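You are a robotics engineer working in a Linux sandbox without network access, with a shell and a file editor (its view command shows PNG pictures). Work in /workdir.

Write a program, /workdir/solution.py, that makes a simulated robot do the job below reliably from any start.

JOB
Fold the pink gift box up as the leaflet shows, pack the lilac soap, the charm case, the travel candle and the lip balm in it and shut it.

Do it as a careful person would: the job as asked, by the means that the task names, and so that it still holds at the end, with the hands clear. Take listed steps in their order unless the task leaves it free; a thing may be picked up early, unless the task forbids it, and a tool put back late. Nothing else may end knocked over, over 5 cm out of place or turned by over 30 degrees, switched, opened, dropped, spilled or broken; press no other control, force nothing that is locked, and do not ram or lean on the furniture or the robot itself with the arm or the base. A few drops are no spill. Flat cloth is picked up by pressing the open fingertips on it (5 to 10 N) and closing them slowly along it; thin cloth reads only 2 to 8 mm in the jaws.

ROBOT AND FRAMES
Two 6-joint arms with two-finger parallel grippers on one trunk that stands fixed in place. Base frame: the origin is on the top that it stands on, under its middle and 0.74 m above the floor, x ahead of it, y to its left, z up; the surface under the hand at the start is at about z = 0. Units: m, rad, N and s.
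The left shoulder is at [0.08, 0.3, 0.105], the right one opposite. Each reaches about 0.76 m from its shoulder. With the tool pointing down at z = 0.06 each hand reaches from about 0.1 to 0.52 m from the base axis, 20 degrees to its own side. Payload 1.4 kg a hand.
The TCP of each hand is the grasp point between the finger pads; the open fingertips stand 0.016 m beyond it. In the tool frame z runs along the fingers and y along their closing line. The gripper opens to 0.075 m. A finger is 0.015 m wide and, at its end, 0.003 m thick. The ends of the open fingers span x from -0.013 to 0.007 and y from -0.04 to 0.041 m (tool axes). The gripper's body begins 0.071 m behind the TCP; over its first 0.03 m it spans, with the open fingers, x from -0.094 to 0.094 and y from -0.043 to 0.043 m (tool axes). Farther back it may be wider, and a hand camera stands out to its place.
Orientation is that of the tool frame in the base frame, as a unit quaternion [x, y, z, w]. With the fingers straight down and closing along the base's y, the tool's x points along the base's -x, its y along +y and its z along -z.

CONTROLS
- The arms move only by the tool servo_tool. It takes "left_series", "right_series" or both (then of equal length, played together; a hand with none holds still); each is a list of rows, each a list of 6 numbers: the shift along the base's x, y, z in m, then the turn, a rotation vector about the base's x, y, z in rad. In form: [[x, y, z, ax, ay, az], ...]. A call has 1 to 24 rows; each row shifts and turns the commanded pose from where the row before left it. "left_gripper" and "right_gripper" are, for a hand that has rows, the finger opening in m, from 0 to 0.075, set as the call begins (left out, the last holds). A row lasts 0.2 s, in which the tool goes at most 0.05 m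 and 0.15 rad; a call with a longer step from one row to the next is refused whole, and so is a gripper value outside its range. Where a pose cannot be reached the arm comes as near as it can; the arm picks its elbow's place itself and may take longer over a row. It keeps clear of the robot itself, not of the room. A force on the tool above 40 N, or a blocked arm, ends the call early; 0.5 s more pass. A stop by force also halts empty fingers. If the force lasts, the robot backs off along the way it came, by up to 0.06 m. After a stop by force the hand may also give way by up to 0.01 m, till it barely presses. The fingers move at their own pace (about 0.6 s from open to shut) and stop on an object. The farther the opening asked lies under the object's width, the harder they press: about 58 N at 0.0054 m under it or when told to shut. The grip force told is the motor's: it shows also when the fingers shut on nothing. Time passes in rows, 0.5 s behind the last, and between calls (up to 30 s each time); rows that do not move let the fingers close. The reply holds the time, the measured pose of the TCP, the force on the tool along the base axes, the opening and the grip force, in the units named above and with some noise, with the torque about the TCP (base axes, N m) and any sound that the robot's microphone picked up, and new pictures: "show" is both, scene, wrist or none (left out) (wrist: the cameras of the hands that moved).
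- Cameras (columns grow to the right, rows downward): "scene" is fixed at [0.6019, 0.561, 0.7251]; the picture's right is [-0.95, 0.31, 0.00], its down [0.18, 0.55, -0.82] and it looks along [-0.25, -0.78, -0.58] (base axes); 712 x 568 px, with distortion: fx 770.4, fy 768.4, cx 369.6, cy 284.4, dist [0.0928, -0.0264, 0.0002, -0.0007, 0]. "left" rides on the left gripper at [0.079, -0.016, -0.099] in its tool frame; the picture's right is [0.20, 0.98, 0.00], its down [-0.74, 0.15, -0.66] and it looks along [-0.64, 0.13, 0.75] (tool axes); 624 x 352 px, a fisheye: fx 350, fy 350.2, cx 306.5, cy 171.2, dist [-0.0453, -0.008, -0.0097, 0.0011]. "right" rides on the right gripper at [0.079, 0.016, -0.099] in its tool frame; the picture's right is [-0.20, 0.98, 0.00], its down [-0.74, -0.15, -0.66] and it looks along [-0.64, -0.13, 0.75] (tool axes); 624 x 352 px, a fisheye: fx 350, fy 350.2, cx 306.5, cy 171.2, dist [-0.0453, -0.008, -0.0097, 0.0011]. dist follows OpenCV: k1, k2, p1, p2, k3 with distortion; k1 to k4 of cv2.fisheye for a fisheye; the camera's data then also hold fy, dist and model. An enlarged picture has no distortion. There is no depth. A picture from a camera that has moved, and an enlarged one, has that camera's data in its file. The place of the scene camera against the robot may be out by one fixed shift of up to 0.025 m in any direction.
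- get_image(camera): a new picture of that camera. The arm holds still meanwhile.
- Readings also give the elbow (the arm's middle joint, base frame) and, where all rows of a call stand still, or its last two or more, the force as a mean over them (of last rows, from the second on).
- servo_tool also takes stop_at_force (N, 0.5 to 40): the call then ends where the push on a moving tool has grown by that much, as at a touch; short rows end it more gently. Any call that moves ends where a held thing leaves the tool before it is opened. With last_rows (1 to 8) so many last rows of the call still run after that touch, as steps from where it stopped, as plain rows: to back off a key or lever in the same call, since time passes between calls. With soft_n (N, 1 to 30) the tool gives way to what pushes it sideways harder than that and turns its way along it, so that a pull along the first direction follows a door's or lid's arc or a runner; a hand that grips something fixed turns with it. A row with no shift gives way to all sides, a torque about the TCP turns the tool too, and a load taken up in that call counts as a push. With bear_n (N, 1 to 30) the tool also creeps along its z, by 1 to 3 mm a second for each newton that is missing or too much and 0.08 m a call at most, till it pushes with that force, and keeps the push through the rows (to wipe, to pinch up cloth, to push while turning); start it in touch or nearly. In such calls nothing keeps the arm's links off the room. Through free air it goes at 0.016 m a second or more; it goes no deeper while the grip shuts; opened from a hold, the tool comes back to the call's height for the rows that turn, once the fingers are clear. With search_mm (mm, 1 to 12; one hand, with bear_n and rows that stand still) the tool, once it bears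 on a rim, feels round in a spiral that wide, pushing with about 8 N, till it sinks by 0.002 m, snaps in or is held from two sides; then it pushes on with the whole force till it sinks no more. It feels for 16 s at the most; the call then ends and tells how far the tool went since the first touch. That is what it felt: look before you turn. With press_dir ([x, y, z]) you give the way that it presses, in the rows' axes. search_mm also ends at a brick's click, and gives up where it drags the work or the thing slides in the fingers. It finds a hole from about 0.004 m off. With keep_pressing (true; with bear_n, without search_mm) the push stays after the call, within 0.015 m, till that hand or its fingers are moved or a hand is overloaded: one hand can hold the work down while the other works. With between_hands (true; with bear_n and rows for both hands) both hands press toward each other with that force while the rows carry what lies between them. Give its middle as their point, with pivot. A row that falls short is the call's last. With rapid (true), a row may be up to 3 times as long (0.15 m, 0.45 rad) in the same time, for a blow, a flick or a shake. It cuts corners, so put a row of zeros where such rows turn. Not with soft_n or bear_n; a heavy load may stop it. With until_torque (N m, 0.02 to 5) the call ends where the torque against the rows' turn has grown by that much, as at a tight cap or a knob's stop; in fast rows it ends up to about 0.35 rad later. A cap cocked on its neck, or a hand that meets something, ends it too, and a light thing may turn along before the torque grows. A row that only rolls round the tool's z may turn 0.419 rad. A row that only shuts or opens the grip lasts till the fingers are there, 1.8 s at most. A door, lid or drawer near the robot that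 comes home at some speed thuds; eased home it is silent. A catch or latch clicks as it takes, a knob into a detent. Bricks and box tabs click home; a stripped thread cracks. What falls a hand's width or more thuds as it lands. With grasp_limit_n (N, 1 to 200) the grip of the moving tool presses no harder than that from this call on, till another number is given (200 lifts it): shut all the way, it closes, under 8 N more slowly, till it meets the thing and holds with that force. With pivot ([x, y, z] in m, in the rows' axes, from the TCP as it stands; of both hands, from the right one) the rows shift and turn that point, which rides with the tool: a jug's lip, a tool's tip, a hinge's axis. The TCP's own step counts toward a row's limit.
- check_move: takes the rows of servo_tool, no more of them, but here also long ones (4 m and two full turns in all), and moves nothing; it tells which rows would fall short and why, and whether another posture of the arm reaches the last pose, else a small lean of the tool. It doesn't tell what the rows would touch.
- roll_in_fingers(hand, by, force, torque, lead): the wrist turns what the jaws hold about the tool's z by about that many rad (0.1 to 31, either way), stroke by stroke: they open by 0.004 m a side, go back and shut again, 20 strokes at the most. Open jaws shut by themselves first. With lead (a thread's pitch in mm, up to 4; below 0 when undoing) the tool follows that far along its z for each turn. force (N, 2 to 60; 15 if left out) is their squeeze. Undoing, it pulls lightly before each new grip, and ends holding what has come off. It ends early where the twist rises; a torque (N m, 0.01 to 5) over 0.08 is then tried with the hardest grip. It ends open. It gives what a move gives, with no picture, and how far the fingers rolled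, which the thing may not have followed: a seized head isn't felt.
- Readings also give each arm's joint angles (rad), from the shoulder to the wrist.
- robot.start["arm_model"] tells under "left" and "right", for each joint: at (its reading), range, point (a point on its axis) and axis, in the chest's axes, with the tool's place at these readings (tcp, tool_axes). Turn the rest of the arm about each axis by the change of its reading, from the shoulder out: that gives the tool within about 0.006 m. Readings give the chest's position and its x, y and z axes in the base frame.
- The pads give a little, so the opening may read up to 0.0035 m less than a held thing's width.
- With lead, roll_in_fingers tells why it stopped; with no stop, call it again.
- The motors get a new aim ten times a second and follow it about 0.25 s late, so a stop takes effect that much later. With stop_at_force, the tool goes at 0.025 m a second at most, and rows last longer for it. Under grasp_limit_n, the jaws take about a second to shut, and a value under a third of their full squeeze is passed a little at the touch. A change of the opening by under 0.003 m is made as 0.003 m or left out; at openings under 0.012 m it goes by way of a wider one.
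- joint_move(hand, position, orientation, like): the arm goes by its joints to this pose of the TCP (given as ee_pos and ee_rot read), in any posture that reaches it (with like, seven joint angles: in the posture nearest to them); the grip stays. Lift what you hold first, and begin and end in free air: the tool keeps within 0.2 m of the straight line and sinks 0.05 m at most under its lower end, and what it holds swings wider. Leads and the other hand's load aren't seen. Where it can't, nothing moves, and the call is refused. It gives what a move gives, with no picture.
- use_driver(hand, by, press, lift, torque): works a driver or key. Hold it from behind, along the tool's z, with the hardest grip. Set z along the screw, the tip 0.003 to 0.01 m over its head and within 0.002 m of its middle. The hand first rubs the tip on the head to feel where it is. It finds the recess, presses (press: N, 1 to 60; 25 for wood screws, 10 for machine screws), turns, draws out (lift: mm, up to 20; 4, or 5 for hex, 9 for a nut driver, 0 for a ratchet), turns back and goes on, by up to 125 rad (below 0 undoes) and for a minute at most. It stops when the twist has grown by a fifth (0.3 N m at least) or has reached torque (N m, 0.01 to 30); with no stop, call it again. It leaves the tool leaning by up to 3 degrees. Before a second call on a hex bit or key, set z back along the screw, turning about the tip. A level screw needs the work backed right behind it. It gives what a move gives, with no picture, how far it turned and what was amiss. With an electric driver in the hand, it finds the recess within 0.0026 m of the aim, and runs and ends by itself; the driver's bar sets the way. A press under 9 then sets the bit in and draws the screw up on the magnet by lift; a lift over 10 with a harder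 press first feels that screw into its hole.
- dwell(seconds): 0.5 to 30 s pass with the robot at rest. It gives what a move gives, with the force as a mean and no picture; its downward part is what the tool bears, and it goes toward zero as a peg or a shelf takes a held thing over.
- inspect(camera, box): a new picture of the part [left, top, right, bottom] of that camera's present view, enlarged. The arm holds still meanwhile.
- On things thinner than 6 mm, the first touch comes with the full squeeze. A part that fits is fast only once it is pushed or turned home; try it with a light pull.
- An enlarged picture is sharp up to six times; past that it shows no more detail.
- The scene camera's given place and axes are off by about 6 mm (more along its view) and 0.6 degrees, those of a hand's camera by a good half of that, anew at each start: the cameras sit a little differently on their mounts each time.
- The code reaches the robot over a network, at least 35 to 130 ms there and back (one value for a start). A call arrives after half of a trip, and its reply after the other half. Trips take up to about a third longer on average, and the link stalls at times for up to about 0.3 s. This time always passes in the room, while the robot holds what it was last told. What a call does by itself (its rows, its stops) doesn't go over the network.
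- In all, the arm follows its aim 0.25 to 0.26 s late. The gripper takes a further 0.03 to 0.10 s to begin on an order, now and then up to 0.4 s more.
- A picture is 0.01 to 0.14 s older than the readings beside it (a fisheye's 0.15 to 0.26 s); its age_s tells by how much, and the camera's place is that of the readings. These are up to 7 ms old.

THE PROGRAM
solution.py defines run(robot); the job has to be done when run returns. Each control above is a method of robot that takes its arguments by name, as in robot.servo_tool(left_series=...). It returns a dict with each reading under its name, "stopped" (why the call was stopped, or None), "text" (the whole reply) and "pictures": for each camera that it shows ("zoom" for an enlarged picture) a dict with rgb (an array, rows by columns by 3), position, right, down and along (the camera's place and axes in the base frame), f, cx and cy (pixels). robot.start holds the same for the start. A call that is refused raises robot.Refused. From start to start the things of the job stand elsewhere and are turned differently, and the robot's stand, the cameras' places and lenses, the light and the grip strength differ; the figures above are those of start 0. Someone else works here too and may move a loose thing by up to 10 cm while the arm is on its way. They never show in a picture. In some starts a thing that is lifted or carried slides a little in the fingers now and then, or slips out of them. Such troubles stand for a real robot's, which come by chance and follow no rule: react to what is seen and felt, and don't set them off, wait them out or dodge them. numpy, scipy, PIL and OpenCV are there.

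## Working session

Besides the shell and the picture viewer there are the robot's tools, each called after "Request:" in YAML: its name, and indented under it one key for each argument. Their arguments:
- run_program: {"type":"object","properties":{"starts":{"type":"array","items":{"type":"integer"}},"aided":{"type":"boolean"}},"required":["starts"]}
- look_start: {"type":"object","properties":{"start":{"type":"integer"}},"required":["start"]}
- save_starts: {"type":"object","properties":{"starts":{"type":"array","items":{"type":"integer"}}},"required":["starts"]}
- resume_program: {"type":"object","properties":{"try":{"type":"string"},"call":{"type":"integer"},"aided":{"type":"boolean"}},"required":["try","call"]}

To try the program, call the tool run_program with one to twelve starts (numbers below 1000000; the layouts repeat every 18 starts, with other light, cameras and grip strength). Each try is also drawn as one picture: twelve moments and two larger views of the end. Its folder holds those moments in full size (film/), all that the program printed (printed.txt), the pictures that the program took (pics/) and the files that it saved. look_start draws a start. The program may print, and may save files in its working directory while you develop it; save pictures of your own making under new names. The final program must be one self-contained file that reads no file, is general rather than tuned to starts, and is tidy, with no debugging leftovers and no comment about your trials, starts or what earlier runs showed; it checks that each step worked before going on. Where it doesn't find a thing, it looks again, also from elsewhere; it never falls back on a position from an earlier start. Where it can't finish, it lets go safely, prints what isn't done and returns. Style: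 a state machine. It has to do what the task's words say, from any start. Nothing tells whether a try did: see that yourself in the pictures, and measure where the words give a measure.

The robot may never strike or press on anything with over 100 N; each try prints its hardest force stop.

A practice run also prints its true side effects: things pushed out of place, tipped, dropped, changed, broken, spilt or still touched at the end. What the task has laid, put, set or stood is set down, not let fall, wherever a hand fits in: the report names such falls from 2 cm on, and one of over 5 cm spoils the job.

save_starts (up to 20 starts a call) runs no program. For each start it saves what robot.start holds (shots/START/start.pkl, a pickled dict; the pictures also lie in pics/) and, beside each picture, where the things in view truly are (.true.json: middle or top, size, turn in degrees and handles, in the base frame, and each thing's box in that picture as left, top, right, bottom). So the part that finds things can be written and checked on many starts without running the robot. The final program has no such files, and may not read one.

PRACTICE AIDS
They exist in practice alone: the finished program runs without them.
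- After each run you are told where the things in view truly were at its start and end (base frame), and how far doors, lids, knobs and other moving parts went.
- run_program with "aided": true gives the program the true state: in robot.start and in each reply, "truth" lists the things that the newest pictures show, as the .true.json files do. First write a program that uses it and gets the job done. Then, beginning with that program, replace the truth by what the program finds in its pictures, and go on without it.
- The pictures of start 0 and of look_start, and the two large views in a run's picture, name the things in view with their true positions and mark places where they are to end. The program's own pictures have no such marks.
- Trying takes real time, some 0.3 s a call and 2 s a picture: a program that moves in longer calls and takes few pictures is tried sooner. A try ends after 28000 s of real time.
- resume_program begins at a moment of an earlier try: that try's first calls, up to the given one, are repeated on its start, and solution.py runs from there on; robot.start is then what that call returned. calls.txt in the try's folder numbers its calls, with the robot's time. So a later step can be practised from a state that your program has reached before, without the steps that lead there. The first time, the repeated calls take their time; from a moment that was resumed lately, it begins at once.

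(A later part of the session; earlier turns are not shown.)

Request:
run_program:
  starts: [37,44,52,47,33,54,60,64,66,68,71,57]
  aided: true

```text
start 37: the program ran to its end; ended at 898 s after 541 calls; force stops 0; side effects: none; picture: runs/072_start37/film.png
truly, at the start (base frame, m): pink gift box middle [0.237, -0.318, 0.002], turned 75.0 degrees; lilac soap middle [0.024, -0.542, 0.013], turned -10.0 degrees; pink gift box inside top [0.235, -0.318, 0.003], turned 75.0 degrees; charm case middle [0.254, -0.546, 0.015], turned 30.0 degrees; travel candle middle [0.159, -0.056, 0.014], turned -85.0 degrees; lip balm middle [0.258, -0.087, 0.012], turned -34.0 degrees; pink gift box inner wall middle [0.369, -0.354, 0.002], turned to 0.0 degrees (shut 90.0, open 0.0); pink gift box wall top middle [0.346, -0.348, 0.002], turned to -0.0 degrees (shut 90.0, open 0.0); pink gift box right front ear middle [0.353, -0.233, 0.002], turned to -0.0 degrees (shut 90.0, open 0.0); pink gift box front wall middle [0.322, -0.341, 0.002], turned to -0.0 degrees (shut 90.0, open 0.0); pink gift box right side middle [0.266, -0.209, 0.002], turned to 0.0 degrees (shut 90.0, open 0.0); pink gift box left front ear middle [0.294, -0.451, 0.002], turned to -0.0 degrees (shut 90.0, open 0.0); pink gift box left side middle [0.207, -0.427, 0.002], turned to 0.0 degrees (shut 90.0, open 0.0); pink gift box right back ear middle [0.182, -0.186, 0.002], turned to 0.0 degrees (shut 90.0, open 0.0); pink gift box back wall middle [0.151, -0.295, 0.002], turned to -0.0 degrees (shut 90.0, open 0.0); pink gift box left back ear middle [0.122, -0.404, 0.002], turned to 0.0 degrees (shut 90.0, open 0.0)
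truly, at the end (base frame, m): pink gift box middle [0.273, 0.077, 0.002], turned -177.0 degrees; pink gift box inside top [0.273, 0.075, 0.003], turned -177.0 degrees; pink gift box lid middle [0.274, 0.07, 0.045], turned to 92.6 degrees (shut 90.0, open 0.0); pink gift box wall top middle [0.27, 0.14, 0.045], turned to 79.0 degrees (shut 90.0, open 0.0); pink gift box left lid wing middle [0.361, 0.077, 0.029], turned to 88.8 degrees (shut 90.0, open 0.0); pink gift box left side middle [0.365, 0.081, 0.023], turned to 89.0 degrees (shut 90.0, open 0.0); pink gift box lid flap middle [0.271, 0.133, 0.028], turned to 85.4 degrees (shut 90.0, open 0.0); pink gift box inner wall middle [0.27, 0.137, 0.025], turned to 101.4 degrees (shut 90.0, open 0.0); pink gift box left back ear middle [0.343, 0.017, 0.023], turned to 89.3 degrees (shut 90.0, open 0.0); pink gift box front wall middle [0.27, 0.144, 0.023], turned to 89.5 degrees (shut 90.0, open 0.0); pink gift box back wall middle [0.276, 0.009, 0.023], turned to 87.3 degrees (shut 90.0, open 0.0); pink gift box right side middle [0.181, 0.073, 0.023], turned to 89.0 degrees (shut 90.0, open 0.0)
truly, parts that move: pink gift box inner wall turns from 90 (shut) to 0 (open) degrees: 0 at the start, 0 to 111.6 on the way, 101.4 at the end; pink gift box wall top turns from 90 (shut) to 0 (open) degrees: -0 at the start, -0 to 81 on the way, 79 at the end; pink gift box right front ear turns from 90 (shut) to 0 (open) degrees: -0 at the start, -1.3 to 132.4 on the way, 89.5 at the end; pink gift box front wall turns from 90 (shut) to 0 (open) degrees: -0 at the start, -0.3 to 90.7 on the way, 89.5 at the end; pink gift box right side turns from 90 (shut) to 0 (open) degrees: 0 at the start, 0 to 136.6 on the way,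 89 at the end; pink gift box left front ear turns from 90 (shut) to 0 (open) degrees: -0 at the start, -1.4 to 153.4 on the way, 89.5 at the end; pink gift box left side turns from 90 (shut) to 0 (open) degrees: 0 at the start, 0 to 135.6 on the way, 89 at the end; pink gift box right back ear turns from 90 (shut) to 0 (open) degrees: 0 at the start, -1.3 to 161.2 on the way, 89.3 at the end

start 44: the program ran to its end; ended at 1061 s after 622 calls; force stops 0; side effects: none; picture: runs/072_start44/film.png
truly, at the start (base frame, m): pink gift box middle [0.298, -0.315, 0.002], turned 94.0 degrees; lilac soap middle [0.15, -0.521, 0.013], turned -130.0 degrees; pink gift box inside top [0.296, -0.316, 0.003], turned 94.0 degrees; charm case middle [0.367, -0.587, 0.015], turned 163.0 degrees; travel candle middle [0.04, -0.126, 0.014], turned 0.0 degrees; lip balm middle [0.256, -0.065, 0.012], turned 129.0 degrees; pink gift box front wall middle [0.386, -0.31, 0.002], turned to -0.0 degrees (shut 90.0, open 0.0); pink gift box wall top middle [0.411, -0.308, 0.002], turned to -0.0 degrees (shut 90.0, open 0.0); pink gift box inner wall middle [0.435, -0.306, 0.002], turned to 0.0 degrees (shut 90.0, open 0.0); pink gift box right front ear middle [0.381, -0.197, 0.002], turned to -0.0 degrees (shut 90.0, open 0.0); pink gift box left front ear middle [0.396, -0.422, 0.002], turned to -0.0 degrees (shut 90.0, open 0.0); pink gift box right side middle [0.29, -0.203, 0.002], turned to 0.0 degrees (shut 90.0, open 0.0); pink gift box left side middle [0.306, -0.428, 0.002], turned to 0.0 degrees (shut 90.0, open 0.0); pink gift box back wall middle [0.21, -0.321, 0.002], turned to -0.0 degrees (shut 90.0, open 0.0); pink gift box right back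 ear middle [0.203, -0.209, 0.002], turned to 0.0 degrees (shut 90.0, open 0.0); pink gift box left back ear middle [0.218, -0.434, 0.002], turned to 0.0 degrees (shut 90.0, open 0.0)
truly, at the end (base frame, m): pink gift box middle [0.287, 0.102, 0.002], turned -176.0 degrees; pink gift box inside top [0.287, 0.101, 0.003], turned -176.0 degrees; pink gift box lid middle [0.287, 0.096, 0.045], turned to 91.9 degrees (shut 90.0, open 0.0); pink gift box wall top middle [0.283, 0.166, 0.046], turned to 74.6 degrees (shut 90.0, open 0.0); pink gift box left lid wing middle [0.374, 0.104, 0.029], turned to 89.6 degrees (shut 90.0, open 0.0); pink gift box back wall middle [0.291, 0.035, 0.023], turned to 87.9 degrees (shut 90.0, open 0.0); pink gift box left back ear middle [0.358, 0.043, 0.023], turned to 89.4 degrees (shut 90.0, open 0.0); pink gift box lid flap middle [0.283, 0.158, 0.028], turned to 87.6 degrees (shut 90.0, open 0.0); pink gift box left side middle [0.378, 0.108, 0.023], turned to 89.4 degrees (shut 90.0, open 0.0); pink gift box inner wall middle [0.283, 0.162, 0.025], turned to 104.3 degrees (shut 90.0, open 0.0); pink gift box front wall middle [0.282, 0.169, 0.023], turned to 89.6 degrees (shut 90.0, open 0.0); pink gift box left front ear middle [0.347, 0.17, 0.023], turned to 89.6 degrees (shut 90.0, open 0.0); pink gift box right side middle [0.195, 0.097, 0.023], turned to 89.0 degrees (shut 90.0, open 0.0)
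truly, parts that move: pink gift box front wall turns from 90 (shut) to 0 (open) degrees: -0 at the start, -0.3 to 90.8 on the way, 89.6 at the end; pink gift box wall top turns from 90 (shut) to 0 (open) degrees: -0 at the start, -0 to 80.1 on the way, 74.6 at the end; pink gift box inner wall turns from 90 (shut) to 0 (open) degrees: 0 at the start, 0 to 111.8 on the way, 104.3 at the end; pink gift box right front ear turns from 90 (shut) to 0 (open) degrees: -0 at the start, -1.3 to 133.3 on the way, 89.6 at the end; pink gift box left front ear turns from 90 (shut) to 0 (open) degrees: -0 at the start, -1.4 to 158.2 on the way, 89.6 at the end; pink gift box right side turns from 90 (shut) to 0 (open) degrees: 0 at the start, 0 to 136.3 on the way, 89 at the end; pink gift box left side turns from 90 (shut) to 0 (open) degrees: 0 at the start, 0 to 135.9 on the way, 89.4 at the end; pink gift box back wall turns from 90 (shut) to 0 (open) degrees: -0 at the start, -1 to 90.6 on the way, 87.9 at the end

start 52: the program ran to its end; ended at 974 s after 619 calls; force stops 0; side effects: none; picture: runs/072_start52/film.png
truly, at the start (base frame, m): pink gift box middle [0.178, 0.081, 0.002], turned -94.0 degrees; lilac soap middle [0.14, -0.135, 0.013], turned -19.0 degrees; pink gift box inside top [0.18, 0.081, 0.003], turned -94.0 degrees; charm case middle [0.292, -0.111, 0.015], turned 151.0 degrees; travel candle middle [0.274, 0.423, 0.014], turned 93.0 degrees; lip balm middle [0.162, 0.417, 0.012], turned 13.0 degrees; pink gift box right lid wing middle [0.344, -0.035, 0.002], turned to 0.0 degrees (shut 90.0, open 0.0); pink gift box right back ear middle [0.257, -0.039, 0.002], turned to 0.0 degrees (shut 90.0, open 0.0); pink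 gift box right side middle [0.17, -0.032, 0.002], turned to 0.0 degrees (shut 90.0, open 0.0); pink gift box lid flap middle [0.427, 0.062, 0.002], turned to -0.0 degrees (shut 90.0, open 0.0); pink gift box lid middle [0.349, 0.068, 0.002], turned to -0.0 degrees (shut 90.0, open 0.0); pink gift box back wall middle [0.266, 0.074, 0.002], turned to -0.0 degrees (shut 90.0, open 0.0); pink gift box right front ear middle [0.08, -0.025, 0.002], turned to -0.0 degrees (shut 90.0, open 0.0)
truly, at the end (base frame, m): pink gift box inside top [0.271, 0.095, 0.003], turned -179.0 degrees; pink gift box lid middle [0.271, 0.09, 0.044], turned to 93.3 degrees (shut 90.0, open 0.0); pink gift box wall top middle [0.27, 0.16, 0.045], turned to 89.5 degrees (shut 90.0, open 0.0); pink gift box left lid wing middle [0.359, 0.094, 0.028], turned to 88.4 degrees (shut 90.0, open 0.0); pink gift box left back ear middle [0.34, 0.035, 0.023], turned to 89.3 degrees (shut 90.0, open 0.0); pink gift box left side middle [0.363, 0.099, 0.023], turned to 89.1 degrees (shut 90.0, open 0.0); pink gift box back wall middle [0.273, 0.029, 0.023], turned to 87.0 degrees (shut 90.0, open 0.0); pink gift box lid flap middle [0.27, 0.153, 0.027], turned to 84.6 degrees (shut 90.0, open 0.0); pink gift box inner wall middle [0.27, 0.157, 0.023], turned to 91.1 degrees (shut 90.0, open 0.0); pink gift box left front ear middle [0.335, 0.162, 0.023], turned to 89.5 degrees (shut 90.0, open 0.0); pink gift box front wall middle [0.27, 0.164, 0.023], turned to 89.4 degrees (shut 90.0, open 0.0); pink gift box right back ear middle [0.205, 0.032, 0.023], turned to 89.3 degrees (shut 90.0, open 0.0); pink gift box right lid wing middle [0.184, 0.09, 0.028], turned to 88.2 degrees (shut 90.0, open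 0.0); pink gift box right front ear middle [0.205, 0.159, 0.023], turned to 89.5 degrees (shut 90.0, open 0.0); pink gift box right side middle [0.179, 0.095, 0.023], turned to 89.1 degrees (shut 90.0, open 0.0)
truly, parts that move: pink gift box right lid wing turns from 90 (shut) to 0 (open) degrees: 0 at the start, 0 to 172 on the way, 88.2 at the end; pink gift box right back ear turns from 90 (shut) to 0 (open) degrees: 0 at the start, -1.4 to 164.5 on the way, 89.3 at the end; pink gift box right side turns from 90 (shut) to 0 (open) degrees: 0 at the start, 0 to 135.8 on the way, 89.1 at the end; pink gift box lid flap turns from 90 (shut) to 0 (open) degrees: -0 at the start, -0 to 104.8 on the way, 84.6 at the end; pink gift box lid turns from 90 (shut) to 0 (open) degrees: -0 at the start, -0.6 to 93.3 on the way, 93.3 at the end; pink gift box back wall turns from 90 (shut) to 0 (open) degrees: -0 at the start, -1.6 to 90.6 on the way, 87 at the end; pink gift box right front ear turns from 90 (shut) to 0 (open) degrees: -0 at the start, -1.4 to 132.9 on the way, 89.5 at the end; pink gift box left back ear turns from 90 (shut) to 0 (open) degrees: 0 at the start, -1.3 to 164.4 on the way, 89.3 at the end

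start 47: the program ran to its end; ended at 894 s after 542 calls; force stops 0; side effects: none; picture: runs/072_start47/film.png
truly, at the start (base frame, m): pink gift box middle [0.256, 0.297, 0.002], turned 118.0 degrees; lilac soap middle [0.324, 0.118, 0.013], turned -112.0 degrees; pink gift box inside top [0.254, 0.296, 0.003], turned 118.0 degrees; charm case middle [0.175, 0.034, 0.015], turned 141.0 degrees; travel candle middle [0.37, 0.541, 0.014], turned 123.0 degrees; pink gift box left front ear middle [0.389, 0.24, 0.002], turned to -0.0 degrees (shut 90.0, open 0.0); pink gift box wall top middle [0.355, 0.351, 0.002], turned to -0.0 degrees (shut 90.0, open 0.0); pink gift box inner wall middle [0.377, 0.362, 0.002], turned to 0.0 degrees (shut 90.0, open 0.0); pink gift box front wall middle [0.334, 0.339, 0.002], turned to -0.0 degrees (shut 90.0, open 0.0); pink gift box left side middle [0.309, 0.197, 0.002], turned to 0.0 degrees (shut 90.0, open 0.0); pink gift box right front ear middle [0.282, 0.439, 0.002], turned to -0.0 degrees (shut 90.0, open 0.0); pink gift box left back ear middle [0.232, 0.156, 0.002], turned to 0.0 degrees (shut 90.0, open 0.0); pink gift box right side middle [0.202, 0.397, 0.002], turned to 0.0 degrees (shut 90.0, open 0.0); pink gift box back wall middle [0.178, 0.255, 0.002], turned to -0.0 degrees (shut 90.0, open 0.0); pink gift box right back ear middle [0.125, 0.355, 0.002], turned to 0.0 degrees (shut 90.0, open 0.0); pink gift box left lid wing middle [0.151, 0.124, 0.002], turned to 0.0 degrees (shut 90.0, open 0.0)
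truly, at the end (base frame, m): pink gift box middle [0.284, 0.085, 0.002], turned -176.0 degrees; pink gift box inside top [0.284, 0.083, 0.003], turned -176.0 degrees; pink gift box lid middle [0.284, 0.077, 0.044], turned to 93.1 degrees (shut 90.0, open 0.0); pink gift box wall top middle [0.28, 0.148, 0.045], turned to 83.8 degrees (shut 90.0, open 0.0); pink gift box left lid wing middle [0.371, 0.086, 0.028], turned to 88.5 degrees (shut 90.0, open 0.0); pink gift box left side middle [0.375, 0.09, 0.023], turned to 89.2 degrees (shut 90.0, open 0.0); pink gift box lid flap middle [0.28, 0.14, 0.027], turned to 85.2 degrees (shut 90.0, open 0.0); pink gift box left back ear middle [0.355, 0.025, 0.023], turned to 89.3 degrees (shut 90.0, open 0.0); pink gift box inner wall middle [0.28, 0.145, 0.024], turned to 96.3 degrees (shut 90.0, open 0.0); pink gift box left front ear middle [0.344, 0.152, 0.023], turned to 89.5 degrees (shut 90.0, open 0.0); pink gift box back wall middle [0.288, 0.017, 0.023], turned to 87.0 degrees (shut 90.0, open 0.0); pink gift box front wall middle [0.279, 0.151, 0.023], turned to 89.4 degrees (shut 90.0, open 0.0); pink gift box right lid wing middle [0.197, 0.074, 0.028], turned to 88.6 degrees (shut 90.0, open 0.0); pink gift box right front ear middle [0.215, 0.144, 0.023], turned to 89.5 degrees (shut 90.0, open 0.0); pink gift box right back ear middle [0.22, 0.017, 0.023], turned to 89.3 degrees (shut 90.0, open 0.0); pink gift box right side middle [0.192, 0.079, 0.023], turned to 89.1 degrees (shut 90.0, open 0.0)
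truly, parts that move: pink gift box left front ear turns from 90 (shut) to 0 (open) degrees: -0 at the start, -1.4 to 165.6 on the way, 89.5 at the end; pink gift box wall top turns from 90 (shut) to 0 (open) degrees: -0 at the start, -0 to 86.4 on the way, 83.8 at the end; pink gift box inner wall turns from 90 (shut) to 0 (open) degrees: 0 at the start, 0 to 112.7 on the way, 96.3 at the end; pink gift box front wall turns from 90 (shut) to 0 (open) degrees: -0 at the start, -0.3 to 91.5 on the way, 89.4 at the end; pink gift box left side turns from 90 (shut) to 0 (open) degrees: 0 at the start, 0 to 135.9 on the way, 89.2 at the end; pink gift box right front ear turns from 90 (shut) to 0 (open) degrees: -0 at the start, -1.4 to 132 on the way, 89.5 at the end; pink gift box left back ear turns from 90 (shut) to 0 (open) degrees: 0 at the start, -1.4 to 167.4 on the way, 89.3 at the end; pink gift box right side turns from 90 (shut) to 0 (open) degrees: 0 at the start, 0 to 136.1 on the way, 89.1 at the end

start 33: the program ran to its end; ended at 1010 s after 650 calls; force stops 1, the hardest at 40 N; side effects: none; picture: runs/072_start33/film.png
truly, at the start (base frame, m): pink gift box middle [0.198, 0.074, 0.002], turned 91.0 degrees; lilac soap middle [0.235, -0.197, 0.013], turned -100.0 degrees; pink gift box inside top [0.197, 0.074, 0.003], turned 91.0 degrees; charm case middle [0.198, -0.108, 0.015], turned -169.0 degrees; travel candle middle [0.369, 0.265, 0.014], turned 104.0 degrees; lip balm middle [0.21, 0.448, 0.012], turned -155.0 degrees; pink gift box right front ear middle [0.286, 0.189, 0.002], turned to -0.0 degrees (shut 90.0, open 0.0); pink gift box inner wall middle [0.336, 0.078, 0.002], turned to 0.0 degrees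 (shut 90.0, open 0.0); pink gift box right side middle [0.196, 0.187, 0.002], turned to 0.0 degrees (shut 90.0, open 0.0); pink gift box wall top middle [0.311, 0.077, 0.002], turned to -0.0 degrees (shut 90.0, open 0.0); pink gift box front wall middle [0.287, 0.076, 0.002], turned to -0.0 degrees (shut 90.0, open 0.0); pink gift box left front ear middle [0.291, -0.036, 0.002], turned to -0.0 degrees (shut 90.0, open 0.0); pink gift box right back ear middle [0.108, 0.185, 0.002], turned to 0.0 degrees (shut 90.0, open 0.0); pink gift box left side middle [0.201, -0.039, 0.002], turned to 0.0 degrees (shut 90.0, open 0.0); pink gift box back wall middle [0.11, 0.072, 0.002], turned to -0.0 degrees (shut 90.0, open 0.0); pink gift box left back ear middle [0.113, -0.041, 0.002], turned to 0.0 degrees (shut 90.0, open 0.0)
truly, at the end (base frame, m): pink gift box middle [0.285, 0.083, 0.002], turned -176.0 degrees; pink gift box inside top [0.285, 0.081, 0.003], turned -176.0 degrees; pink gift box lid middle [0.286, 0.075, 0.044], turned to 93.2 degrees (shut 90.0, open 0.0); pink gift box wall top middle [0.281, 0.146, 0.045], turned to 81.9 degrees (shut 90.0, open 0.0); pink gift box left lid wing middle [0.373, 0.084, 0.028], turned to 87.3 degrees (shut 90.0, open 0.0); pink gift box lid flap middle [0.281, 0.138, 0.027], turned to 84.7 degrees (shut 90.0, open 0.0); pink gift box back wall middle [0.29, 0.015, 0.023], turned to 87.0 degrees (shut 90.0, open 0.0); pink gift box left side middle [0.377, 0.089, 0.023], turned to 89.1 degrees (shut 90.0, open 0.0); pink gift box inner wall middle [0.281, 0.143, 0.024], turned to 98.6 degrees (shut 90.0, open 0.0); pink gift box left back ear middle [0.357, 0.024, 0.023], turned to 89.3 degrees (shut 90.0, open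 0.0); pink gift box front wall middle [0.281, 0.149, 0.023], turned to 89.5 degrees (shut 90.0, open 0.0); pink gift box left front ear middle [0.345, 0.15, 0.023], turned to 89.5 degrees (shut 90.0, open 0.0); pink gift box right lid wing middle [0.198, 0.072, 0.028], turned to 87.3 degrees (shut 90.0, open 0.0); pink gift box right back ear middle [0.222, 0.015, 0.023], turned to 89.5 degrees (shut 90.0, open 0.0); pink gift box right side middle [0.194, 0.076, 0.023], turned to 89.1 degrees (shut 90.0, open 0.0)
truly, parts that move: pink gift box right front ear turns from 90 (shut) to 0 (open) degrees: -0 at the start, -1.3 to 132.3 on the way, 89.5 at the end; pink gift box inner wall turns from 90 (shut) to 0 (open) degrees: 0 at the start, 0 to 117.3 on the way, 98.6 at the end; pink gift box right side turns from 90 (shut) to 0 (open) degrees: 0 at the start, 0 to 136.5 on the way, 89.1 at the end; pink gift box wall top turns from 90 (shut) to 0 (open) degrees: -0 at the start, -0 to 85.2 on the way, 81.9 at the end; pink gift box front wall turns from 90 (shut) to 0 (open) degrees: -0 at the start, -0.2 to 90.7 on the way, 89.5 at the end; pink gift box left front ear turns from 90 (shut) to 0 (open) degrees: -0 at the start, -1.3 to 158.4 on the way, 89.5 at the end; pink gift box right back ear turns from 90 (shut) to 0 (open) degrees: 0 at the start, -1.3 to 165.3 on the way, 89.5 at the end; pink gift box left side turns from 90 (shut) to 0 (open) degrees: 0 at the start, 0 to 136.3 on the way, 89.1 at the end

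start 54: the program ran to its end; ended at 636 s after 387 calls; force stops 1, the hardest at 40 N; side effects: pamper box roll is still touched; pamper box inner is still touched; pamper box right front ear is still touched; picture: runs/072_start54/film.png
truly, at the start (base frame, m): pink gift box middle [0.261, -0.298, 0.002], turned 85.0 degrees; lilac soap middle [0.399, -0.546, 0.013], turned 122.0 degrees; pink gift box inside top [0.26, -0.298, 0.003], turned 85.0 degrees; charm case middle [0.178, -0.55, 0.015], turned 152.0 degrees; travel candle middle [0.12, -0.053, 0.014], turned -34.0 degrees; lip balm middle [0.407, -0.005, 0.012], turned -84.0 degrees; pink gift box inner wall middle [0.399, -0.309, 0.002], turned to 0.0 degrees (shut 90.0, open 0.0); pink gift box wall top middle [0.374, -0.307, 0.002], turned to -0.0 degrees (shut 90.0, open 0.0); pink gift box front wall middle [0.349, -0.305, 0.002], turned to -0.0 degrees (shut 90.0, open 0.0); pink gift box right front ear middle [0.361, -0.193, 0.002], turned to -0.0 degrees (shut 90.0, open 0.0); pink gift box left front ear middle [0.342, -0.418, 0.002], turned to -0.0 degrees (shut 90.0, open 0.0); pink gift box right side middle [0.271, -0.185, 0.002], turned to 0.0 degrees (shut 90.0, open 0.0); pink gift box left side middle [0.252, -0.411, 0.002], turned to 0.0 degrees (shut 90.0, open 0.0); pink gift box back wall middle [0.173, -0.291, 0.002], turned to -0.0 degrees (shut 90.0, open 0.0); pink gift box right back ear middle [0.183, -0.178, 0.002], turned to 0.0 degrees (shut 90.0, open 0.0); pink gift box left back ear middle [0.165, -0.403, 0.002], turned to 0.0 degrees (shut 90.0, open 0.0)
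truly, at the end (base frame, m): pink gift box middle [0.232, -0.038, 0.002], turned 151.0 degrees; lilac soap middle [0.399, -0.546, 0.013], turned 122.0 degrees; pink gift box inside top [0.232, -0.039, 0.004], turned 151.0 degrees; charm case middle [0.178, -0.55, 0.015], turned 152.0 degrees; travel candle middle [0.265, -0.596, 0.014], turned 131.0 degrees; lip balm middle [0.292, -0.499, 0.012], turned -159.0 degrees; pink gift box left side middle [0.319, -0.085, 0.022], turned to 69.2 degrees (shut 90.0, open 0.0); pink gift box right front ear middle [0.199, 0.079, 0.027], turned to 29.2 degrees (shut 90.0, open 0.0); pink gift box inner wall middle [0.287, 0.062, 0.028], turned to 45.0 degrees (shut 90.0, open 0.0); pink gift box wall top middle [0.286, 0.061, 0.004], turned to 47.1 degrees (shut 90.0, open 0.0); pink gift box left front ear middle [0.329, -0.016, 0.032], turned to 84.7 degrees (shut 90.0, open 0.0); pink gift box front wall middle [0.275, 0.04, 0.002], turned to -1.8 degrees (shut 90.0, open 0.0); pink gift box left back ear middle [0.268, -0.131, 0.03], turned to 86.5 degrees (shut 90.0, open 0.0); pink gift box right side middle [0.146, 0.009, 0.023], turned to 72.1 degrees (shut 90.0, open 0.0); pink gift box back wall middle [0.19, -0.115, 0.002], turned to 0.4 degrees (shut 90.0, open 0.0); pink gift box right back ear middle [0.135, -0.059, 0.029], turned to 84.9 degrees (shut 90.0, open 0.0)
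truly, parts that move: pink gift box inner wall turns from 90 (shut) to 0 (open) degrees: 0 at the start, 0 to 116.2 on the way, 45 at the end; pink gift box wall top turns from 90 (shut) to 0 (open) degrees: -0 at the start, -0 to 69.7 on the way, 47.1 at the end; pink gift box front wall turns from 90 (shut) to 0 (open) degrees: -0 at the start, -2 to 90.7 on the way, -1.8 at the end; pink gift box right front ear turns from 90 (shut) to 0 (open) degrees: -0 at the start, -1.4 to 135.6 on the way, 29.2 at the end; pink gift box left front ear turns from 90 (shut) to 0 (open) degrees: -0 at the start, -1.4 to 164.5 on the way, 84.7 at the end; pink gift box right side turns from 90 (shut) to 0 (open) degrees: 0 at the start, 0 to 136.7 on the way, 72.1 at the end; pink gift box left side turns from 90 (shut) to 0 (open) degrees: 0 at the start, 0 to 136 on the way, 69.2 at the end; pink gift box back wall turns from 90 (shut) to 0 (open) degrees: -0 at the start, -2.9 to 0.6 on the way, 0.4 at the end

start 60: the program ran to its end; ended at 945 s after 563 calls; force stops 0; side effects: none; picture: runs/072_start60/film.png
truly, at the start (base frame, m): pink gift box middle [0.252, -0.288, 0.002], turned 116.0 degrees; lilac soap middle [0.188, -0.497, 0.013], turned -49.0 degrees; pink gift box inside top [0.251, -0.289, 0.003], turned 116.0 degrees; charm case middle [0.279, -0.515, 0.015], turned 161.0 degrees; travel candle middle [0.1, -0.069, 0.014], turned -115.0 degrees; lip balm middle [0.236, -0.079, 0.012], turned -170.0 degrees; pink gift box left front ear middle [0.383, -0.351, 0.002], turned to -0.0 degrees (shut 90.0, open 0.0); pink gift box inner wall middle [0.376, -0.228, 0.002], turned to 0.0 degrees (shut 90.0, open 0.0); pink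 gift box wall top middle [0.354, -0.239, 0.002], turned to -0.0 degrees (shut 90.0, open 0.0); pink gift box front wall middle [0.332, -0.25, 0.002], turned to -0.0 degrees (shut 90.0, open 0.0); pink gift box left side middle [0.301, -0.39, 0.002], turned to 0.0 degrees (shut 90.0, open 0.0); pink gift box right front ear middle [0.285, -0.147, 0.002], turned to -0.0 degrees (shut 90.0, open 0.0); pink gift box left back ear middle [0.222, -0.428, 0.002], turned to 0.0 degrees (shut 90.0, open 0.0); pink gift box right side middle [0.203, -0.186, 0.002], turned to 0.0 degrees (shut 90.0, open 0.0); pink gift box back wall middle [0.173, -0.327, 0.002], turned to -0.0 degrees (shut 90.0, open 0.0); pink gift box right back ear middle [0.124, -0.225, 0.002], turned to 0.0 degrees (shut 90.0, open 0.0)
truly, at the end (base frame, m): pink gift box middle [0.271, 0.092, 0.002], turned -177.0 degrees; pink gift box inside top [0.271, 0.091, 0.003], turned -177.0 degrees; pink gift box lid middle [0.271, 0.085, 0.044], turned to 93.4 degrees (shut 90.0, open 0.0); pink gift box wall top middle [0.268, 0.156, 0.045], turned to 89.8 degrees (shut 90.0, open 0.0); pink gift box left lid wing middle [0.358, 0.092, 0.028], turned to 87.3 degrees (shut 90.0, open 0.0); pink gift box left side middle [0.362, 0.096, 0.023], turned to 89.2 degrees (shut 90.0, open 0.0); pink gift box back wall middle [0.274, 0.025, 0.023], turned to 87.0 degrees (shut 90.0, open 0.0); pink gift box lid flap middle [0.268, 0.148, 0.026], turned to 84.4 degrees (shut 90.0, open 0.0); pink gift box inner wall middle [0.268, 0.152, 0.023], turned to 90.8 degrees (shut 90.0, open 0.0); pink gift box front wall middle [0.268, 0.159, 0.023], turned to 89.4 degrees (shut 90.0, open 0.0); pink gift box right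 back ear middle [0.206, 0.026, 0.023], turned to 89.3 degrees (shut 90.0, open 0.0); pink gift box right side middle [0.179, 0.088, 0.023], turned to 89.2 degrees (shut 90.0, open 0.0)
truly, parts that move: pink gift box left front ear turns from 90 (shut) to 0 (open) degrees: -0 at the start, -1.4 to 158.8 on the way, 89.5 at the end; pink gift box inner wall turns from 90 (shut) to 0 (open) degrees: 0 at the start, 0 to 111.4 on the way, 90.8 at the end; pink gift box wall top turns from 90 (shut) to 0 (open) degrees: -0 at the start, -0 to 98.6 on the way, 89.8 at the end; pink gift box front wall turns from 90 (shut) to 0 (open) degrees: -0 at the start, -0.3 to 91.6 on the way, 89.4 at the end; pink gift box left side turns from 90 (shut) to 0 (open) degrees: 0 at the start, 0 to 136.1 on the way, 89.2 at the end; pink gift box right front ear turns from 90 (shut) to 0 (open) degrees: -0 at the start, -1.4 to 133.4 on the way, 89.5 at the end; pink gift box left back ear turns from 90 (shut) to 0 (open) degrees: 0 at the start, -1.4 to 165 on the way, 89.3 at the end; pink gift box right side turns from 90 (shut) to 0 (open) degrees: 0 at the start, 0 to 136.3 on the way, 89.2 at the end

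start 64: the program ran to its end; ended at 717 s after 464 calls; force stops 0; side effects: pamper box front is still touched; pamper box left side is still touched; picture: runs/072_start64/film.png
truly, at the start (base frame, m): pink gift box middle [0.21, -0.174, 0.002], turned 74.0 degrees; pink gift box inside top [0.208, -0.174, 0.003], turned 74.0 degrees; charm case middle [0.175, -0.439, 0.015], turned 86.0 degrees; travel candle middle [0.161, 0.044, 0.014], turned 121.0 degrees; lip balm middle [0.087, 0.093, 0.012], turned 171.0 degrees; pink gift box inner wall middle [0.342, -0.213, 0.002], turned to 0.0 degrees (shut 90.0, open 0.0); pink gift box wall top middle [0.318, -0.206, 0.002], turned to -0.0 degrees (shut 90.0, open 0.0); pink gift box left front ear middle [0.264, -0.308, 0.002], turned to -0.0 degrees (shut 90.0, open 0.0); pink gift box front wall middle [0.294, -0.199, 0.002], turned to -0.0 degrees (shut 90.0, open 0.0); pink gift box right front ear middle [0.328, -0.092, 0.002], turned to -0.0 degrees (shut 90.0, open 0.0); pink gift box left side middle [0.178, -0.283, 0.002], turned to 0.0 degrees (shut 90.0, open 0.0); pink gift box right side middle [0.242, -0.066, 0.002], turned to 0.0 degrees (shut 90.0, open 0.0); pink gift box left back ear middle [0.094, -0.258, 0.002], turned to 0.0 degrees (shut 90.0, open 0.0); pink gift box back wall middle [0.125, -0.149, 0.002], turned to -0.0 degrees (shut 90.0, open 0.0); pink gift box right back ear middle [0.158, -0.041, 0.002], turned to 0.0 degrees (shut 90.0, open 0.0); pink gift box left lid wing middle [0.014, -0.224, 0.002], turned to 0.0 degrees (shut 90.0, open 0.0)
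truly, at the end (base frame, m): pink gift box middle [0.256, -0.001, 0.002], turned 156.0 degrees; lilac soap middle [0.015, -0.502, 0.013], turned 179.0 degrees; pink gift box inside top [0.255, -0.002, 0.003], turned 156.0 degrees; charm case middle [0.216, -0.548, 0.015], turned 44.0 degrees; travel candle middle [0.291, -0.473, 0.014], turned -75.0 degrees; lip balm middle [0.145, -0.619, 0.012], turned 23.0 degrees; pink gift box front wall middle [0.292, 0.08, 0.002], turned to 0.2 degrees (shut 90.0, open 0.0); pink gift box left back ear middle [0.297, -0.09, 0.028], turned to 86.1 degrees (shut 90.0, open 0.0); pink gift box wall top middle [0.302, 0.103, 0.002], turned to 3.8 degrees (shut 90.0, open 0.0); pink gift box left side middle [0.345, -0.04, 0.022], turned to 75.8 degrees (shut 90.0, open 0.0); pink gift box inner wall middle [0.307, 0.114, 0.021], turned to 59.9 degrees (shut 90.0, open 0.0); pink gift box right front ear middle [0.214, 0.101, 0.031], turned to 60.1 degrees (shut 90.0, open 0.0); pink gift box left front ear middle [0.348, 0.031, 0.029], turned to 83.1 degrees (shut 90.0, open 0.0); pink gift box right side middle [0.164, 0.04, 0.021], turned to 64.3 degrees (shut 90.0, open 0.0); pink gift box back wall middle [0.221, -0.082, 0.002], turned to 0.1 degrees (shut 90.0, open 0.0); pink gift box left lid wing middle [0.28, -0.202, 0.002], turned to 0.4 degrees (shut 90.0, open 0.0)
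truly, parts that move: pink gift box inner wall turns from 90 (shut) to 0 (open) degrees: 0 at the start, 0 to 117.1 on the way, 59.9 at the end; pink gift box wall top turns from 90 (shut) to 0 (open) degrees: -0 at the start, -11.6 to 98.6 on the way, 3.8 at the end; pink gift box left front ear turns from 90 (shut) to 0 (open) degrees: -0 at the start, -1.4 to 161.8 on the way, 83.1 at the end; pink gift box front wall turns from 90 (shut) to 0 (open) degrees: -0 at the start, -0.2 to 91.7 on the way, 0.2 at the end; pink gift box right front ear turns from 90 (shut) to 0 (open) degrees: -0 at the start, -1.4 to 134.6 on the way, 60.1 at the end; pink gift box left side turns from 90 (shut) to 0 (open) degrees: 0 at the start, 0 to 136 on the way, 75.8 at the end; pink gift box right side turns from 90 (shut) to 0 (open) degrees: 0 at the start, 0 to 136.3 on the way, 64.3 at the end; pink gift box left back ear turns from 90 (shut) to 0 (open) degrees: 0 at the start, -1.4 to 165.2 on the way, 86.1 at the end

start 66: the program ran to its end; ended at 1055 s after 624 calls; force stops 0; side effects: none; picture: runs/072_start66/film.png
truly, at the start (base frame, m): pink gift box middle [0.247, 0.28, 0.002], turned 116.0 degrees; lilac soap middle [0.115, 0.023, 0.013], turned -32.0 degrees; pink gift box inside top [0.245, 0.279, 0.003], turned 116.0 degrees; charm case middle [0.334, 0.114, 0.015], turned 118.0 degrees; travel candle middle [0.37, 0.557, 0.014], turned -149.0 degrees; lip balm middle [0.104, 0.553, 0.012], turned -48.0 degrees; pink gift box inner wall middle [0.37, 0.341, 0.002], turned to 0.0 degrees (shut 90.0, open 0.0); pink gift box wall top middle [0.348, 0.33, 0.002], turned to -0.0 degrees (shut 90.0, open 0.0); pink gift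 box front wall middle [0.326, 0.319, 0.002], turned to -0.0 degrees (shut 90.0, open 0.0); pink gift box left front ear middle [0.378, 0.219, 0.002], turned to -0.0 degrees (shut 90.0, open 0.0); pink gift box left side middle [0.297, 0.179, 0.002], turned to 0.0 degrees (shut 90.0, open 0.0); pink gift box right front ear middle [0.278, 0.421, 0.002], turned to -0.0 degrees (shut 90.0, open 0.0); pink gift box right side middle [0.197, 0.381, 0.002], turned to 0.0 degrees (shut 90.0, open 0.0); pink gift box back wall middle [0.168, 0.241, 0.002], turned to -0.0 degrees (shut 90.0, open 0.0); pink gift box left back ear middle [0.219, 0.14, 0.002], turned to 0.0 degrees (shut 90.0, open 0.0); pink gift box right back ear middle [0.118, 0.342, 0.002], turned to 0.0 degrees (shut 90.0, open 0.0)
truly, at the end (base frame, m): pink gift box middle [0.276, 0.169, 0.002], turned -175.0 degrees; lilac soap middle [0.226, 0.146, 0.016], turned 5.0 degrees; pink gift box inside top [0.276, 0.167, 0.003], turned -175.0 degrees; charm case middle [0.325, 0.17, 0.018], turned -179.0 degrees; travel candle middle [0.289, 0.126, 0.017], turned 95.0 degrees; lip balm middle [0.275, 0.163, 0.015], turned -108.0 degrees; pink gift box inner wall middle [0.268, 0.261, 0.047], turned to 58.0 degrees (shut 90.0, open 0.0); pink gift box front wall middle [0.269, 0.254, 0.013], turned to 31.6 degrees (shut 90.0, open 0.0); pink gift box wall top middle [0.267, 0.273, 0.027], turned to 39.1 degrees (shut 90.0, open 0.0); pink gift box left front ear middle [0.345, 0.242, 0.032], turned to 82.4 degrees (shut 90.0, open 0.0); pink gift box right front ear middle [0.193, 0.236, 0.031], turned to 68.2 degrees (shut 90.0, open 0.0); pink gift box left side middle [0.375, 0.177, 0.022], turned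 to 67.6 degrees (shut 90.0, open 0.0); pink gift box right side middle [0.176, 0.161, 0.021], turned to 67.0 degrees (shut 90.0, open 0.0); pink gift box back wall middle [0.282, 0.087, 0.017], turned to 45.7 degrees (shut 90.0, open 0.0); pink gift box left back ear middle [0.358, 0.11, 0.031], turned to 85.9 degrees (shut 90.0, open 0.0); pink gift box right back ear middle [0.204, 0.098, 0.031], turned to 85.9 degrees (shut 90.0, open 0.0)
truly, parts that move: pink gift box inner wall turns from 90 (shut) to 0 (open) degrees: 0 at the start, 0 to 111.8 on the way, 58 at the end; pink gift box wall top turns from 90 (shut) to 0 (open) degrees: -0 at the start, -0 to 80.3 on the way, 39.1 at the end; pink gift box front wall turns from 90 (shut) to 0 (open) degrees: -0 at the start, -0.2 to 91.3 on the way, 31.6 at the end; pink gift box left front ear turns from 90 (shut) to 0 (open) degrees: -0 at the start, -1.3 to 160.8 on the way, 82.4 at the end; pink gift box left side turns from 90 (shut) to 0 (open) degrees: 0 at the start, 0 to 136.3 on the way, 67.6 at the end; pink gift box right front ear turns from 90 (shut) to 0 (open) degrees: -0 at the start, -1.3 to 134 on the way, 68.2 at the end; pink gift box right side turns from 90 (shut) to 0 (open) degrees: 0 at the start, 0 to 136.5 on the way, 67 at the end; pink gift box back wall turns from 90 (shut) to 0 (open) degrees: -0 at the start, -1.9 to 91.5 on the way, 45.7 at the end

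start 68: the program ran to its end; ended at 958 s after 598 calls; force stops 0; side effects: none; picture: runs/072_start68/film.png
truly, at the start (base frame, m): pink gift box middle [0.262, -0.3, 0.002], turned 105.0 degrees; lilac soap middle [0.201, -0.644, 0.013], turned 139.0 degrees; pink gift box inside top [0.26, -0.3, 0.003], turned 105.0 degrees; charm case middle [0.029, -0.485, 0.015], turned -70.0 degrees; travel candle middle [0.14, -0.048, 0.014], turned 41.0 degrees; lip balm middle [0.35, -0.102, 0.012], turned 13.0 degrees; pink gift box inner wall middle [0.395, -0.264, 0.002], turned to 0.0 degrees (shut 90.0, open 0.0); pink gift box wall top middle [0.371, -0.271, 0.002], turned to -0.0 degrees (shut 90.0, open 0.0); pink gift box front wall middle [0.347, -0.277, 0.002], turned to -0.0 degrees (shut 90.0, open 0.0); pink gift box left front ear middle [0.378, -0.386, 0.002], turned to -0.0 degrees (shut 90.0, open 0.0); pink gift box right front ear middle [0.32, -0.167, 0.002], turned to -0.0 degrees (shut 90.0, open 0.0); pink gift box left side middle [0.291, -0.409, 0.002], turned to 0.0 degrees (shut 90.0, open 0.0); pink gift box right side middle [0.232, -0.191, 0.002], turned to 0.0 degrees (shut 90.0, open 0.0); pink gift box back wall middle [0.176, -0.323, 0.002], turned to -0.0 degrees (shut 90.0, open 0.0); pink gift box left back ear middle [0.206, -0.432, 0.002], turned to 0.0 degrees (shut 90.0, open 0.0); pink gift box right back ear middle [0.148, -0.214, 0.002], turned to 0.0 degrees (shut 90.0, open 0.0)
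truly, at the end (base frame, m): pink gift box middle [0.27, 0.084, 0.002], turned -177.0 degrees; pink gift box inside top [0.27, 0.082, 0.003], turned -177.0 degrees; pink gift box lid middle [0.27, 0.077, 0.044], turned to 93.0 degrees (shut 90.0, open 0.0); pink gift box wall top middle [0.267, 0.147, 0.045], turned to 84.0 degrees (shut 90.0, open 0.0); pink gift box left lid wing middle [0.358, 0.084, 0.028], turned to 88.4 degrees (shut 90.0, open 0.0); pink gift box left side middle [0.362, 0.089, 0.023], turned to 89.1 degrees (shut 90.0, open 0.0); pink gift box lid flap middle [0.267, 0.139, 0.027], turned to 86.1 degrees (shut 90.0, open 0.0); pink gift box left back ear middle [0.341, 0.024, 0.023], turned to 89.4 degrees (shut 90.0, open 0.0); pink gift box left front ear middle [0.331, 0.151, 0.023], turned to 89.5 degrees (shut 90.0, open 0.0); pink gift box back wall middle [0.274, 0.016, 0.023], turned to 87.0 degrees (shut 90.0, open 0.0); pink gift box inner wall middle [0.267, 0.144, 0.024], turned to 95.3 degrees (shut 90.0, open 0.0); pink gift box front wall middle [0.266, 0.151, 0.023], turned to 89.3 degrees (shut 90.0, open 0.0); pink gift box right lid wing middle [0.183, 0.075, 0.028], turned to 88.4 degrees (shut 90.0, open 0.0); pink gift box right front ear middle [0.202, 0.144, 0.023], turned to 89.5 degrees (shut 90.0, open 0.0); pink gift box right side middle [0.178, 0.079, 0.023], turned to 89.1 degrees (shut 90.0, open 0.0)
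truly, parts that move: pink gift box inner wall turns from 90 (shut) to 0 (open) degrees: 0 at the start, 0 to 111.7 on the way, 95.3 at the end; pink gift box wall top turns from 90 (shut) to 0 (open) degrees: -0 at the start, -0 to 87.8 on the way, 84 at the end; pink gift box front wall turns from 90 (shut) to 0 (open) degrees: -0 at the start, -0.3 to 90.7 on the way, 89.3 at the end; pink gift box left front ear turns from 90 (shut) to 0 (open) degrees: -0 at the start, -0.8 to 153.2 on the way, 89.5 at the end; pink gift box right front ear turns from 90 (shut) to 0 (open) degrees: -0 at the start, -1.3 to 132.9 on the way, 89.5 at the end; pink gift box left side turns from 90 (shut) to 0 (open) degrees: 0 at the start, 0 to 135 on the way, 89.1 at the end; pink gift box right side turns from 90 (shut) to 0 (open) degrees: 0 at the start, 0 to 136.4 on the way, 89.1 at the end; pink gift box back wall turns from 90 (shut) to 0 (open) degrees: -0 at the start, -1.3 to 90.6 on the way, 87 at the end

start 71: the program ran to its end; ended at 693 s after 438 calls; force stops 0; side effects: pamper box roll is still touched; pamper box inner is still touched; pamper box left side is still touched; picture: runs/072_start71/film.png
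truly, at the start (base frame, m): pink gift box middle [0.227, -0.205, 0.002], turned 65.0 degrees; lilac soap middle [0.377, -0.372, 0.013], turned 162.0 degrees; pink gift box inside top [0.225, -0.204, 0.003], turned 65.0 degrees; charm case middle [0.239, -0.512, 0.015], turned 81.0 degrees; travel candle middle [0.271, 0.016, 0.014], turned -14.0 degrees; lip balm middle [0.378, -0.047, 0.012], turned 121.0 degrees; pink gift box inner wall middle [0.351, -0.264, 0.002], turned to 0.0 degrees (shut 90.0, open 0.0); pink gift box wall top middle [0.329, -0.254, 0.002], turned to -0.0 degrees (shut 90.0, open 0.0); pink gift box front wall middle [0.306, -0.243, 0.002], turned to -0.0 degrees (shut 90.0, open 0.0); pink gift box left front ear middle [0.259, -0.346, 0.002], turned to -0.0 degrees (shut 90.0, open 0.0); pink gift box right front ear middle [0.357, -0.142, 0.002], turned to -0.0 degrees (shut 90.0, open 0.0); pink gift box left side middle [0.178, -0.307, 0.002], turned to 0.0 degrees (shut 90.0, open 0.0); pink gift box right side middle [0.275, -0.103, 0.002], turned to 0.0 degrees (shut 90.0, open 0.0); pink gift box back wall middle [0.147, -0.167, 0.002], turned to -0.0 degrees (shut 90.0, open 0.0); pink gift box left back ear middle [0.099, -0.269, 0.002], turned to 0.0 degrees (shut 90.0, open 0.0); pink gift box right back ear middle [0.196, -0.065, 0.002], turned to 0.0 degrees (shut 90.0, open 0.0)
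truly, at the end (base frame, m): pink gift box middle [0.266, 0.002, 0.001], turned 158.0 degrees; lilac soap middle [0.24, -0.625, 0.013], turned 47.0 degrees; pink gift box inside top [0.266, 0.001, 0.003], turned 158.0 degrees; charm case middle [0.239, -0.512, 0.015], turned 81.0 degrees; travel candle middle [0.134, -0.546, 0.014], turned -179.0 degrees; lip balm middle [0.334, -0.544, 0.012], turned 46.0 degrees; pink gift box left back ear middle [0.304, -0.091, 0.024], turned to 67.8 degrees (shut 90.0, open 0.0); pink gift box left side middle [0.352, -0.033, 0.023], turned to 86.0 degrees (shut 90.0, open 0.0); pink gift box right front ear middle [0.217, 0.073, 0.025], turned to 127.7 degrees (shut 90.0, open 0.0); pink gift box wall top middle [0.291, 0.062, 0.048], turned to 2.8 degrees (shut 90.0, open 0.0); pink gift box inner wall middle [0.283, 0.042, 0.047], turned to 96.4 degrees (shut 90.0, open 0.0); pink gift box front wall middle [0.291, 0.063, 0.023], turned to 92.6 degrees (shut 90.0, open 0.0); pink gift box right side middle [0.18, 0.038, 0.023], turned to 84.9 degrees (shut 90.0, open 0.0); pink gift box left front ear middle [0.352, 0.014, 0.024], turned to 136.3 degrees (shut 90.0, open 0.0); pink gift box back wall middle [0.232, -0.079, 0.001], turned to 0.2 degrees (shut 90.0, open 0.0); pink gift box right back ear middle [0.177, -0.032, 0.025], turned to 85.1 degrees (shut 90.0, open 0.0)
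truly, parts that move: pink gift box inner wall turns from 90 (shut) to 0 (open) degrees: 0 at the start, 0 to 117.5 on the way, 96.4 at the end; pink gift box wall top turns from 90 (shut) to 0 (open) degrees: -0 at the start, -4.8 to 70 on the way, 2.8 at the end; pink gift box front wall turns from 90 (shut) to 0 (open) degrees: -0 at the start, -0.3 to 92.6 on the way, 92.6 at the end; pink gift box left front ear turns from 90 (shut) to 0 (open) degrees: -0 at the start, -1.3 to 160.9 on the way, 136.3 at the end; pink gift box right front ear turns from 90 (shut) to 0 (open) degrees: -0 at the start, -1.3 to 136.8 on the way, 127.7 at the end; pink gift box left side turns from 90 (shut) to 0 (open) degrees: 0 at the start, 0 to 136.2 on the way, 86 at the end; pink gift box right side turns from 90 (shut) to 0 (open) degrees: 0 at the start, 0 to 136.2 on the way, 84.9 at the end; pink gift box back wall turns from 90 (shut) to 0 (open) degrees: -0 at the start, -2.5 to 1.7 on the way, 0.2 at the end

start 57: the program ran to its end; ended at 1006 s after 611 calls; force stops 0; side effects: none; picture: runs/072_start57/film.png
truly, at the start (base frame, m): pink gift box middle [0.201, 0.117, 0.002], turned 85.0 degrees; lilac soap middle [0.158, -0.16, 0.013], turned 19.0 degrees; pink gift box inside top [0.199, 0.117, 0.003], turned 85.0 degrees; charm case middle [0.272, -0.081, 0.015], turned 136.0 degrees; travel candle middle [0.207, 0.445, 0.014], turned -177.0 degrees; lip balm middle [0.307, 0.373, 0.012], turned 30.0 degrees; pink gift box right front ear middle [0.301, 0.221, 0.002], turned to -0.0 degrees (shut 90.0, open 0.0); pink gift box right side middle [0.211, 0.229, 0.002], turned to 0.0 degrees (shut 90.0, open 0.0); pink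 gift box inner wall middle [0.338, 0.104, 0.002], turned to 0.0 degrees (shut 90.0, open 0.0); pink gift box wall top middle [0.313, 0.106, 0.002], turned to -0.0 degrees (shut 90.0, open 0.0); pink gift box front wall middle [0.289, 0.109, 0.002], turned to -0.0 degrees (shut 90.0, open 0.0); pink gift box right back ear middle [0.124, 0.237, 0.002], turned to 0.0 degrees (shut 90.0, open 0.0); pink gift box left front ear middle [0.281, -0.004, 0.002], turned to -0.0 degrees (shut 90.0, open 0.0); pink gift box back wall middle [0.113, 0.125, 0.002], turned to -0.0 degrees (shut 90.0, open 0.0); pink gift box left side middle [0.191, 0.004, 0.002], turned to 0.0 degrees (shut 90.0, open 0.0); pink gift box right lid wing middle [0.037, 0.235, 0.002], turned to 0.0 degrees (shut 90.0, open 0.0)
truly, at the end (base frame, m): pink gift box middle [0.285, 0.087, 0.002], turned -176.0 degrees; pink gift box inside top [0.285, 0.086, 0.003], turned -176.0 degrees; pink gift box lid middle [0.285, 0.08, 0.044], turned to 93.2 degrees (shut 90.0, open 0.0); pink gift box wall top middle [0.28, 0.151, 0.045], turned to 83.7 degrees (shut 90.0, open 0.0); pink gift box left lid wing middle [0.372, 0.089, 0.028], turned to 88.5 degrees (shut 90.0, open 0.0); pink gift box lid flap middle [0.281, 0.143, 0.027], turned to 84.6 degrees (shut 90.0, open 0.0); pink gift box back wall middle [0.289, 0.02, 0.023], turned to 87.0 degrees (shut 90.0, open 0.0); pink gift box left side middle [0.376, 0.094, 0.023], turned to 89.1 degrees (shut 90.0, open 0.0); pink gift box left back ear middle [0.356, 0.029, 0.023], turned to 89.4 degrees (shut 90.0, open 0.0); pink gift box inner wall middle [0.281, 0.148, 0.024], turned to 96.9 degrees (shut 90.0, open 0.0); pink gift box front wall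 middle [0.28, 0.154, 0.023], turned to 89.4 degrees (shut 90.0, open 0.0); pink gift box left front ear middle [0.345, 0.155, 0.023], turned to 89.5 degrees (shut 90.0, open 0.0); pink gift box right lid wing middle [0.198, 0.077, 0.028], turned to 88.7 degrees (shut 90.0, open 0.0); pink gift box right back ear middle [0.222, 0.02, 0.023], turned to 89.4 degrees (shut 90.0, open 0.0); pink gift box right front ear middle [0.216, 0.146, 0.023], turned to 89.5 degrees (shut 90.0, open 0.0); pink gift box right side middle [0.193, 0.081, 0.023], turned to 89.1 degrees (shut 90.0, open 0.0)
truly, parts that move: pink gift box right front ear turns from 90 (shut) to 0 (open) degrees: -0 at the start, -1.4 to 132.3 on the way, 89.5 at the end; pink gift box right side turns from 90 (shut) to 0 (open) degrees: 0 at the start, 0 to 136.1 on the way, 89.1 at the end; pink gift box inner wall turns from 90 (shut) to 0 (open) degrees: 0 at the start, 0 to 111.7 on the way, 96.9 at the end; pink gift box wall top turns from 90 (shut) to 0 (open) degrees: -0 at the start, -0 to 85.2 on the way, 83.7 at the end; pink gift box front wall turns from 90 (shut) to 0 (open) degrees: -0 at the start, -0.2 to 91.2 on the way, 89.4 at the end; pink gift box right back ear turns from 90 (shut) to 0 (open) degrees: 0 at the start, -1.4 to 164.8 on the way, 89.4 at the end; pink gift box left front ear turns from 90 (shut) to 0 (open) degrees: -0 at the start, -1.4 to 154.5 on the way, 89.5 at the end; pink gift box back wall turns from 90 (shut) to 0 (open) degrees: -0 at the start, -0.9 to 90.6 on the way, 87 at the end
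```

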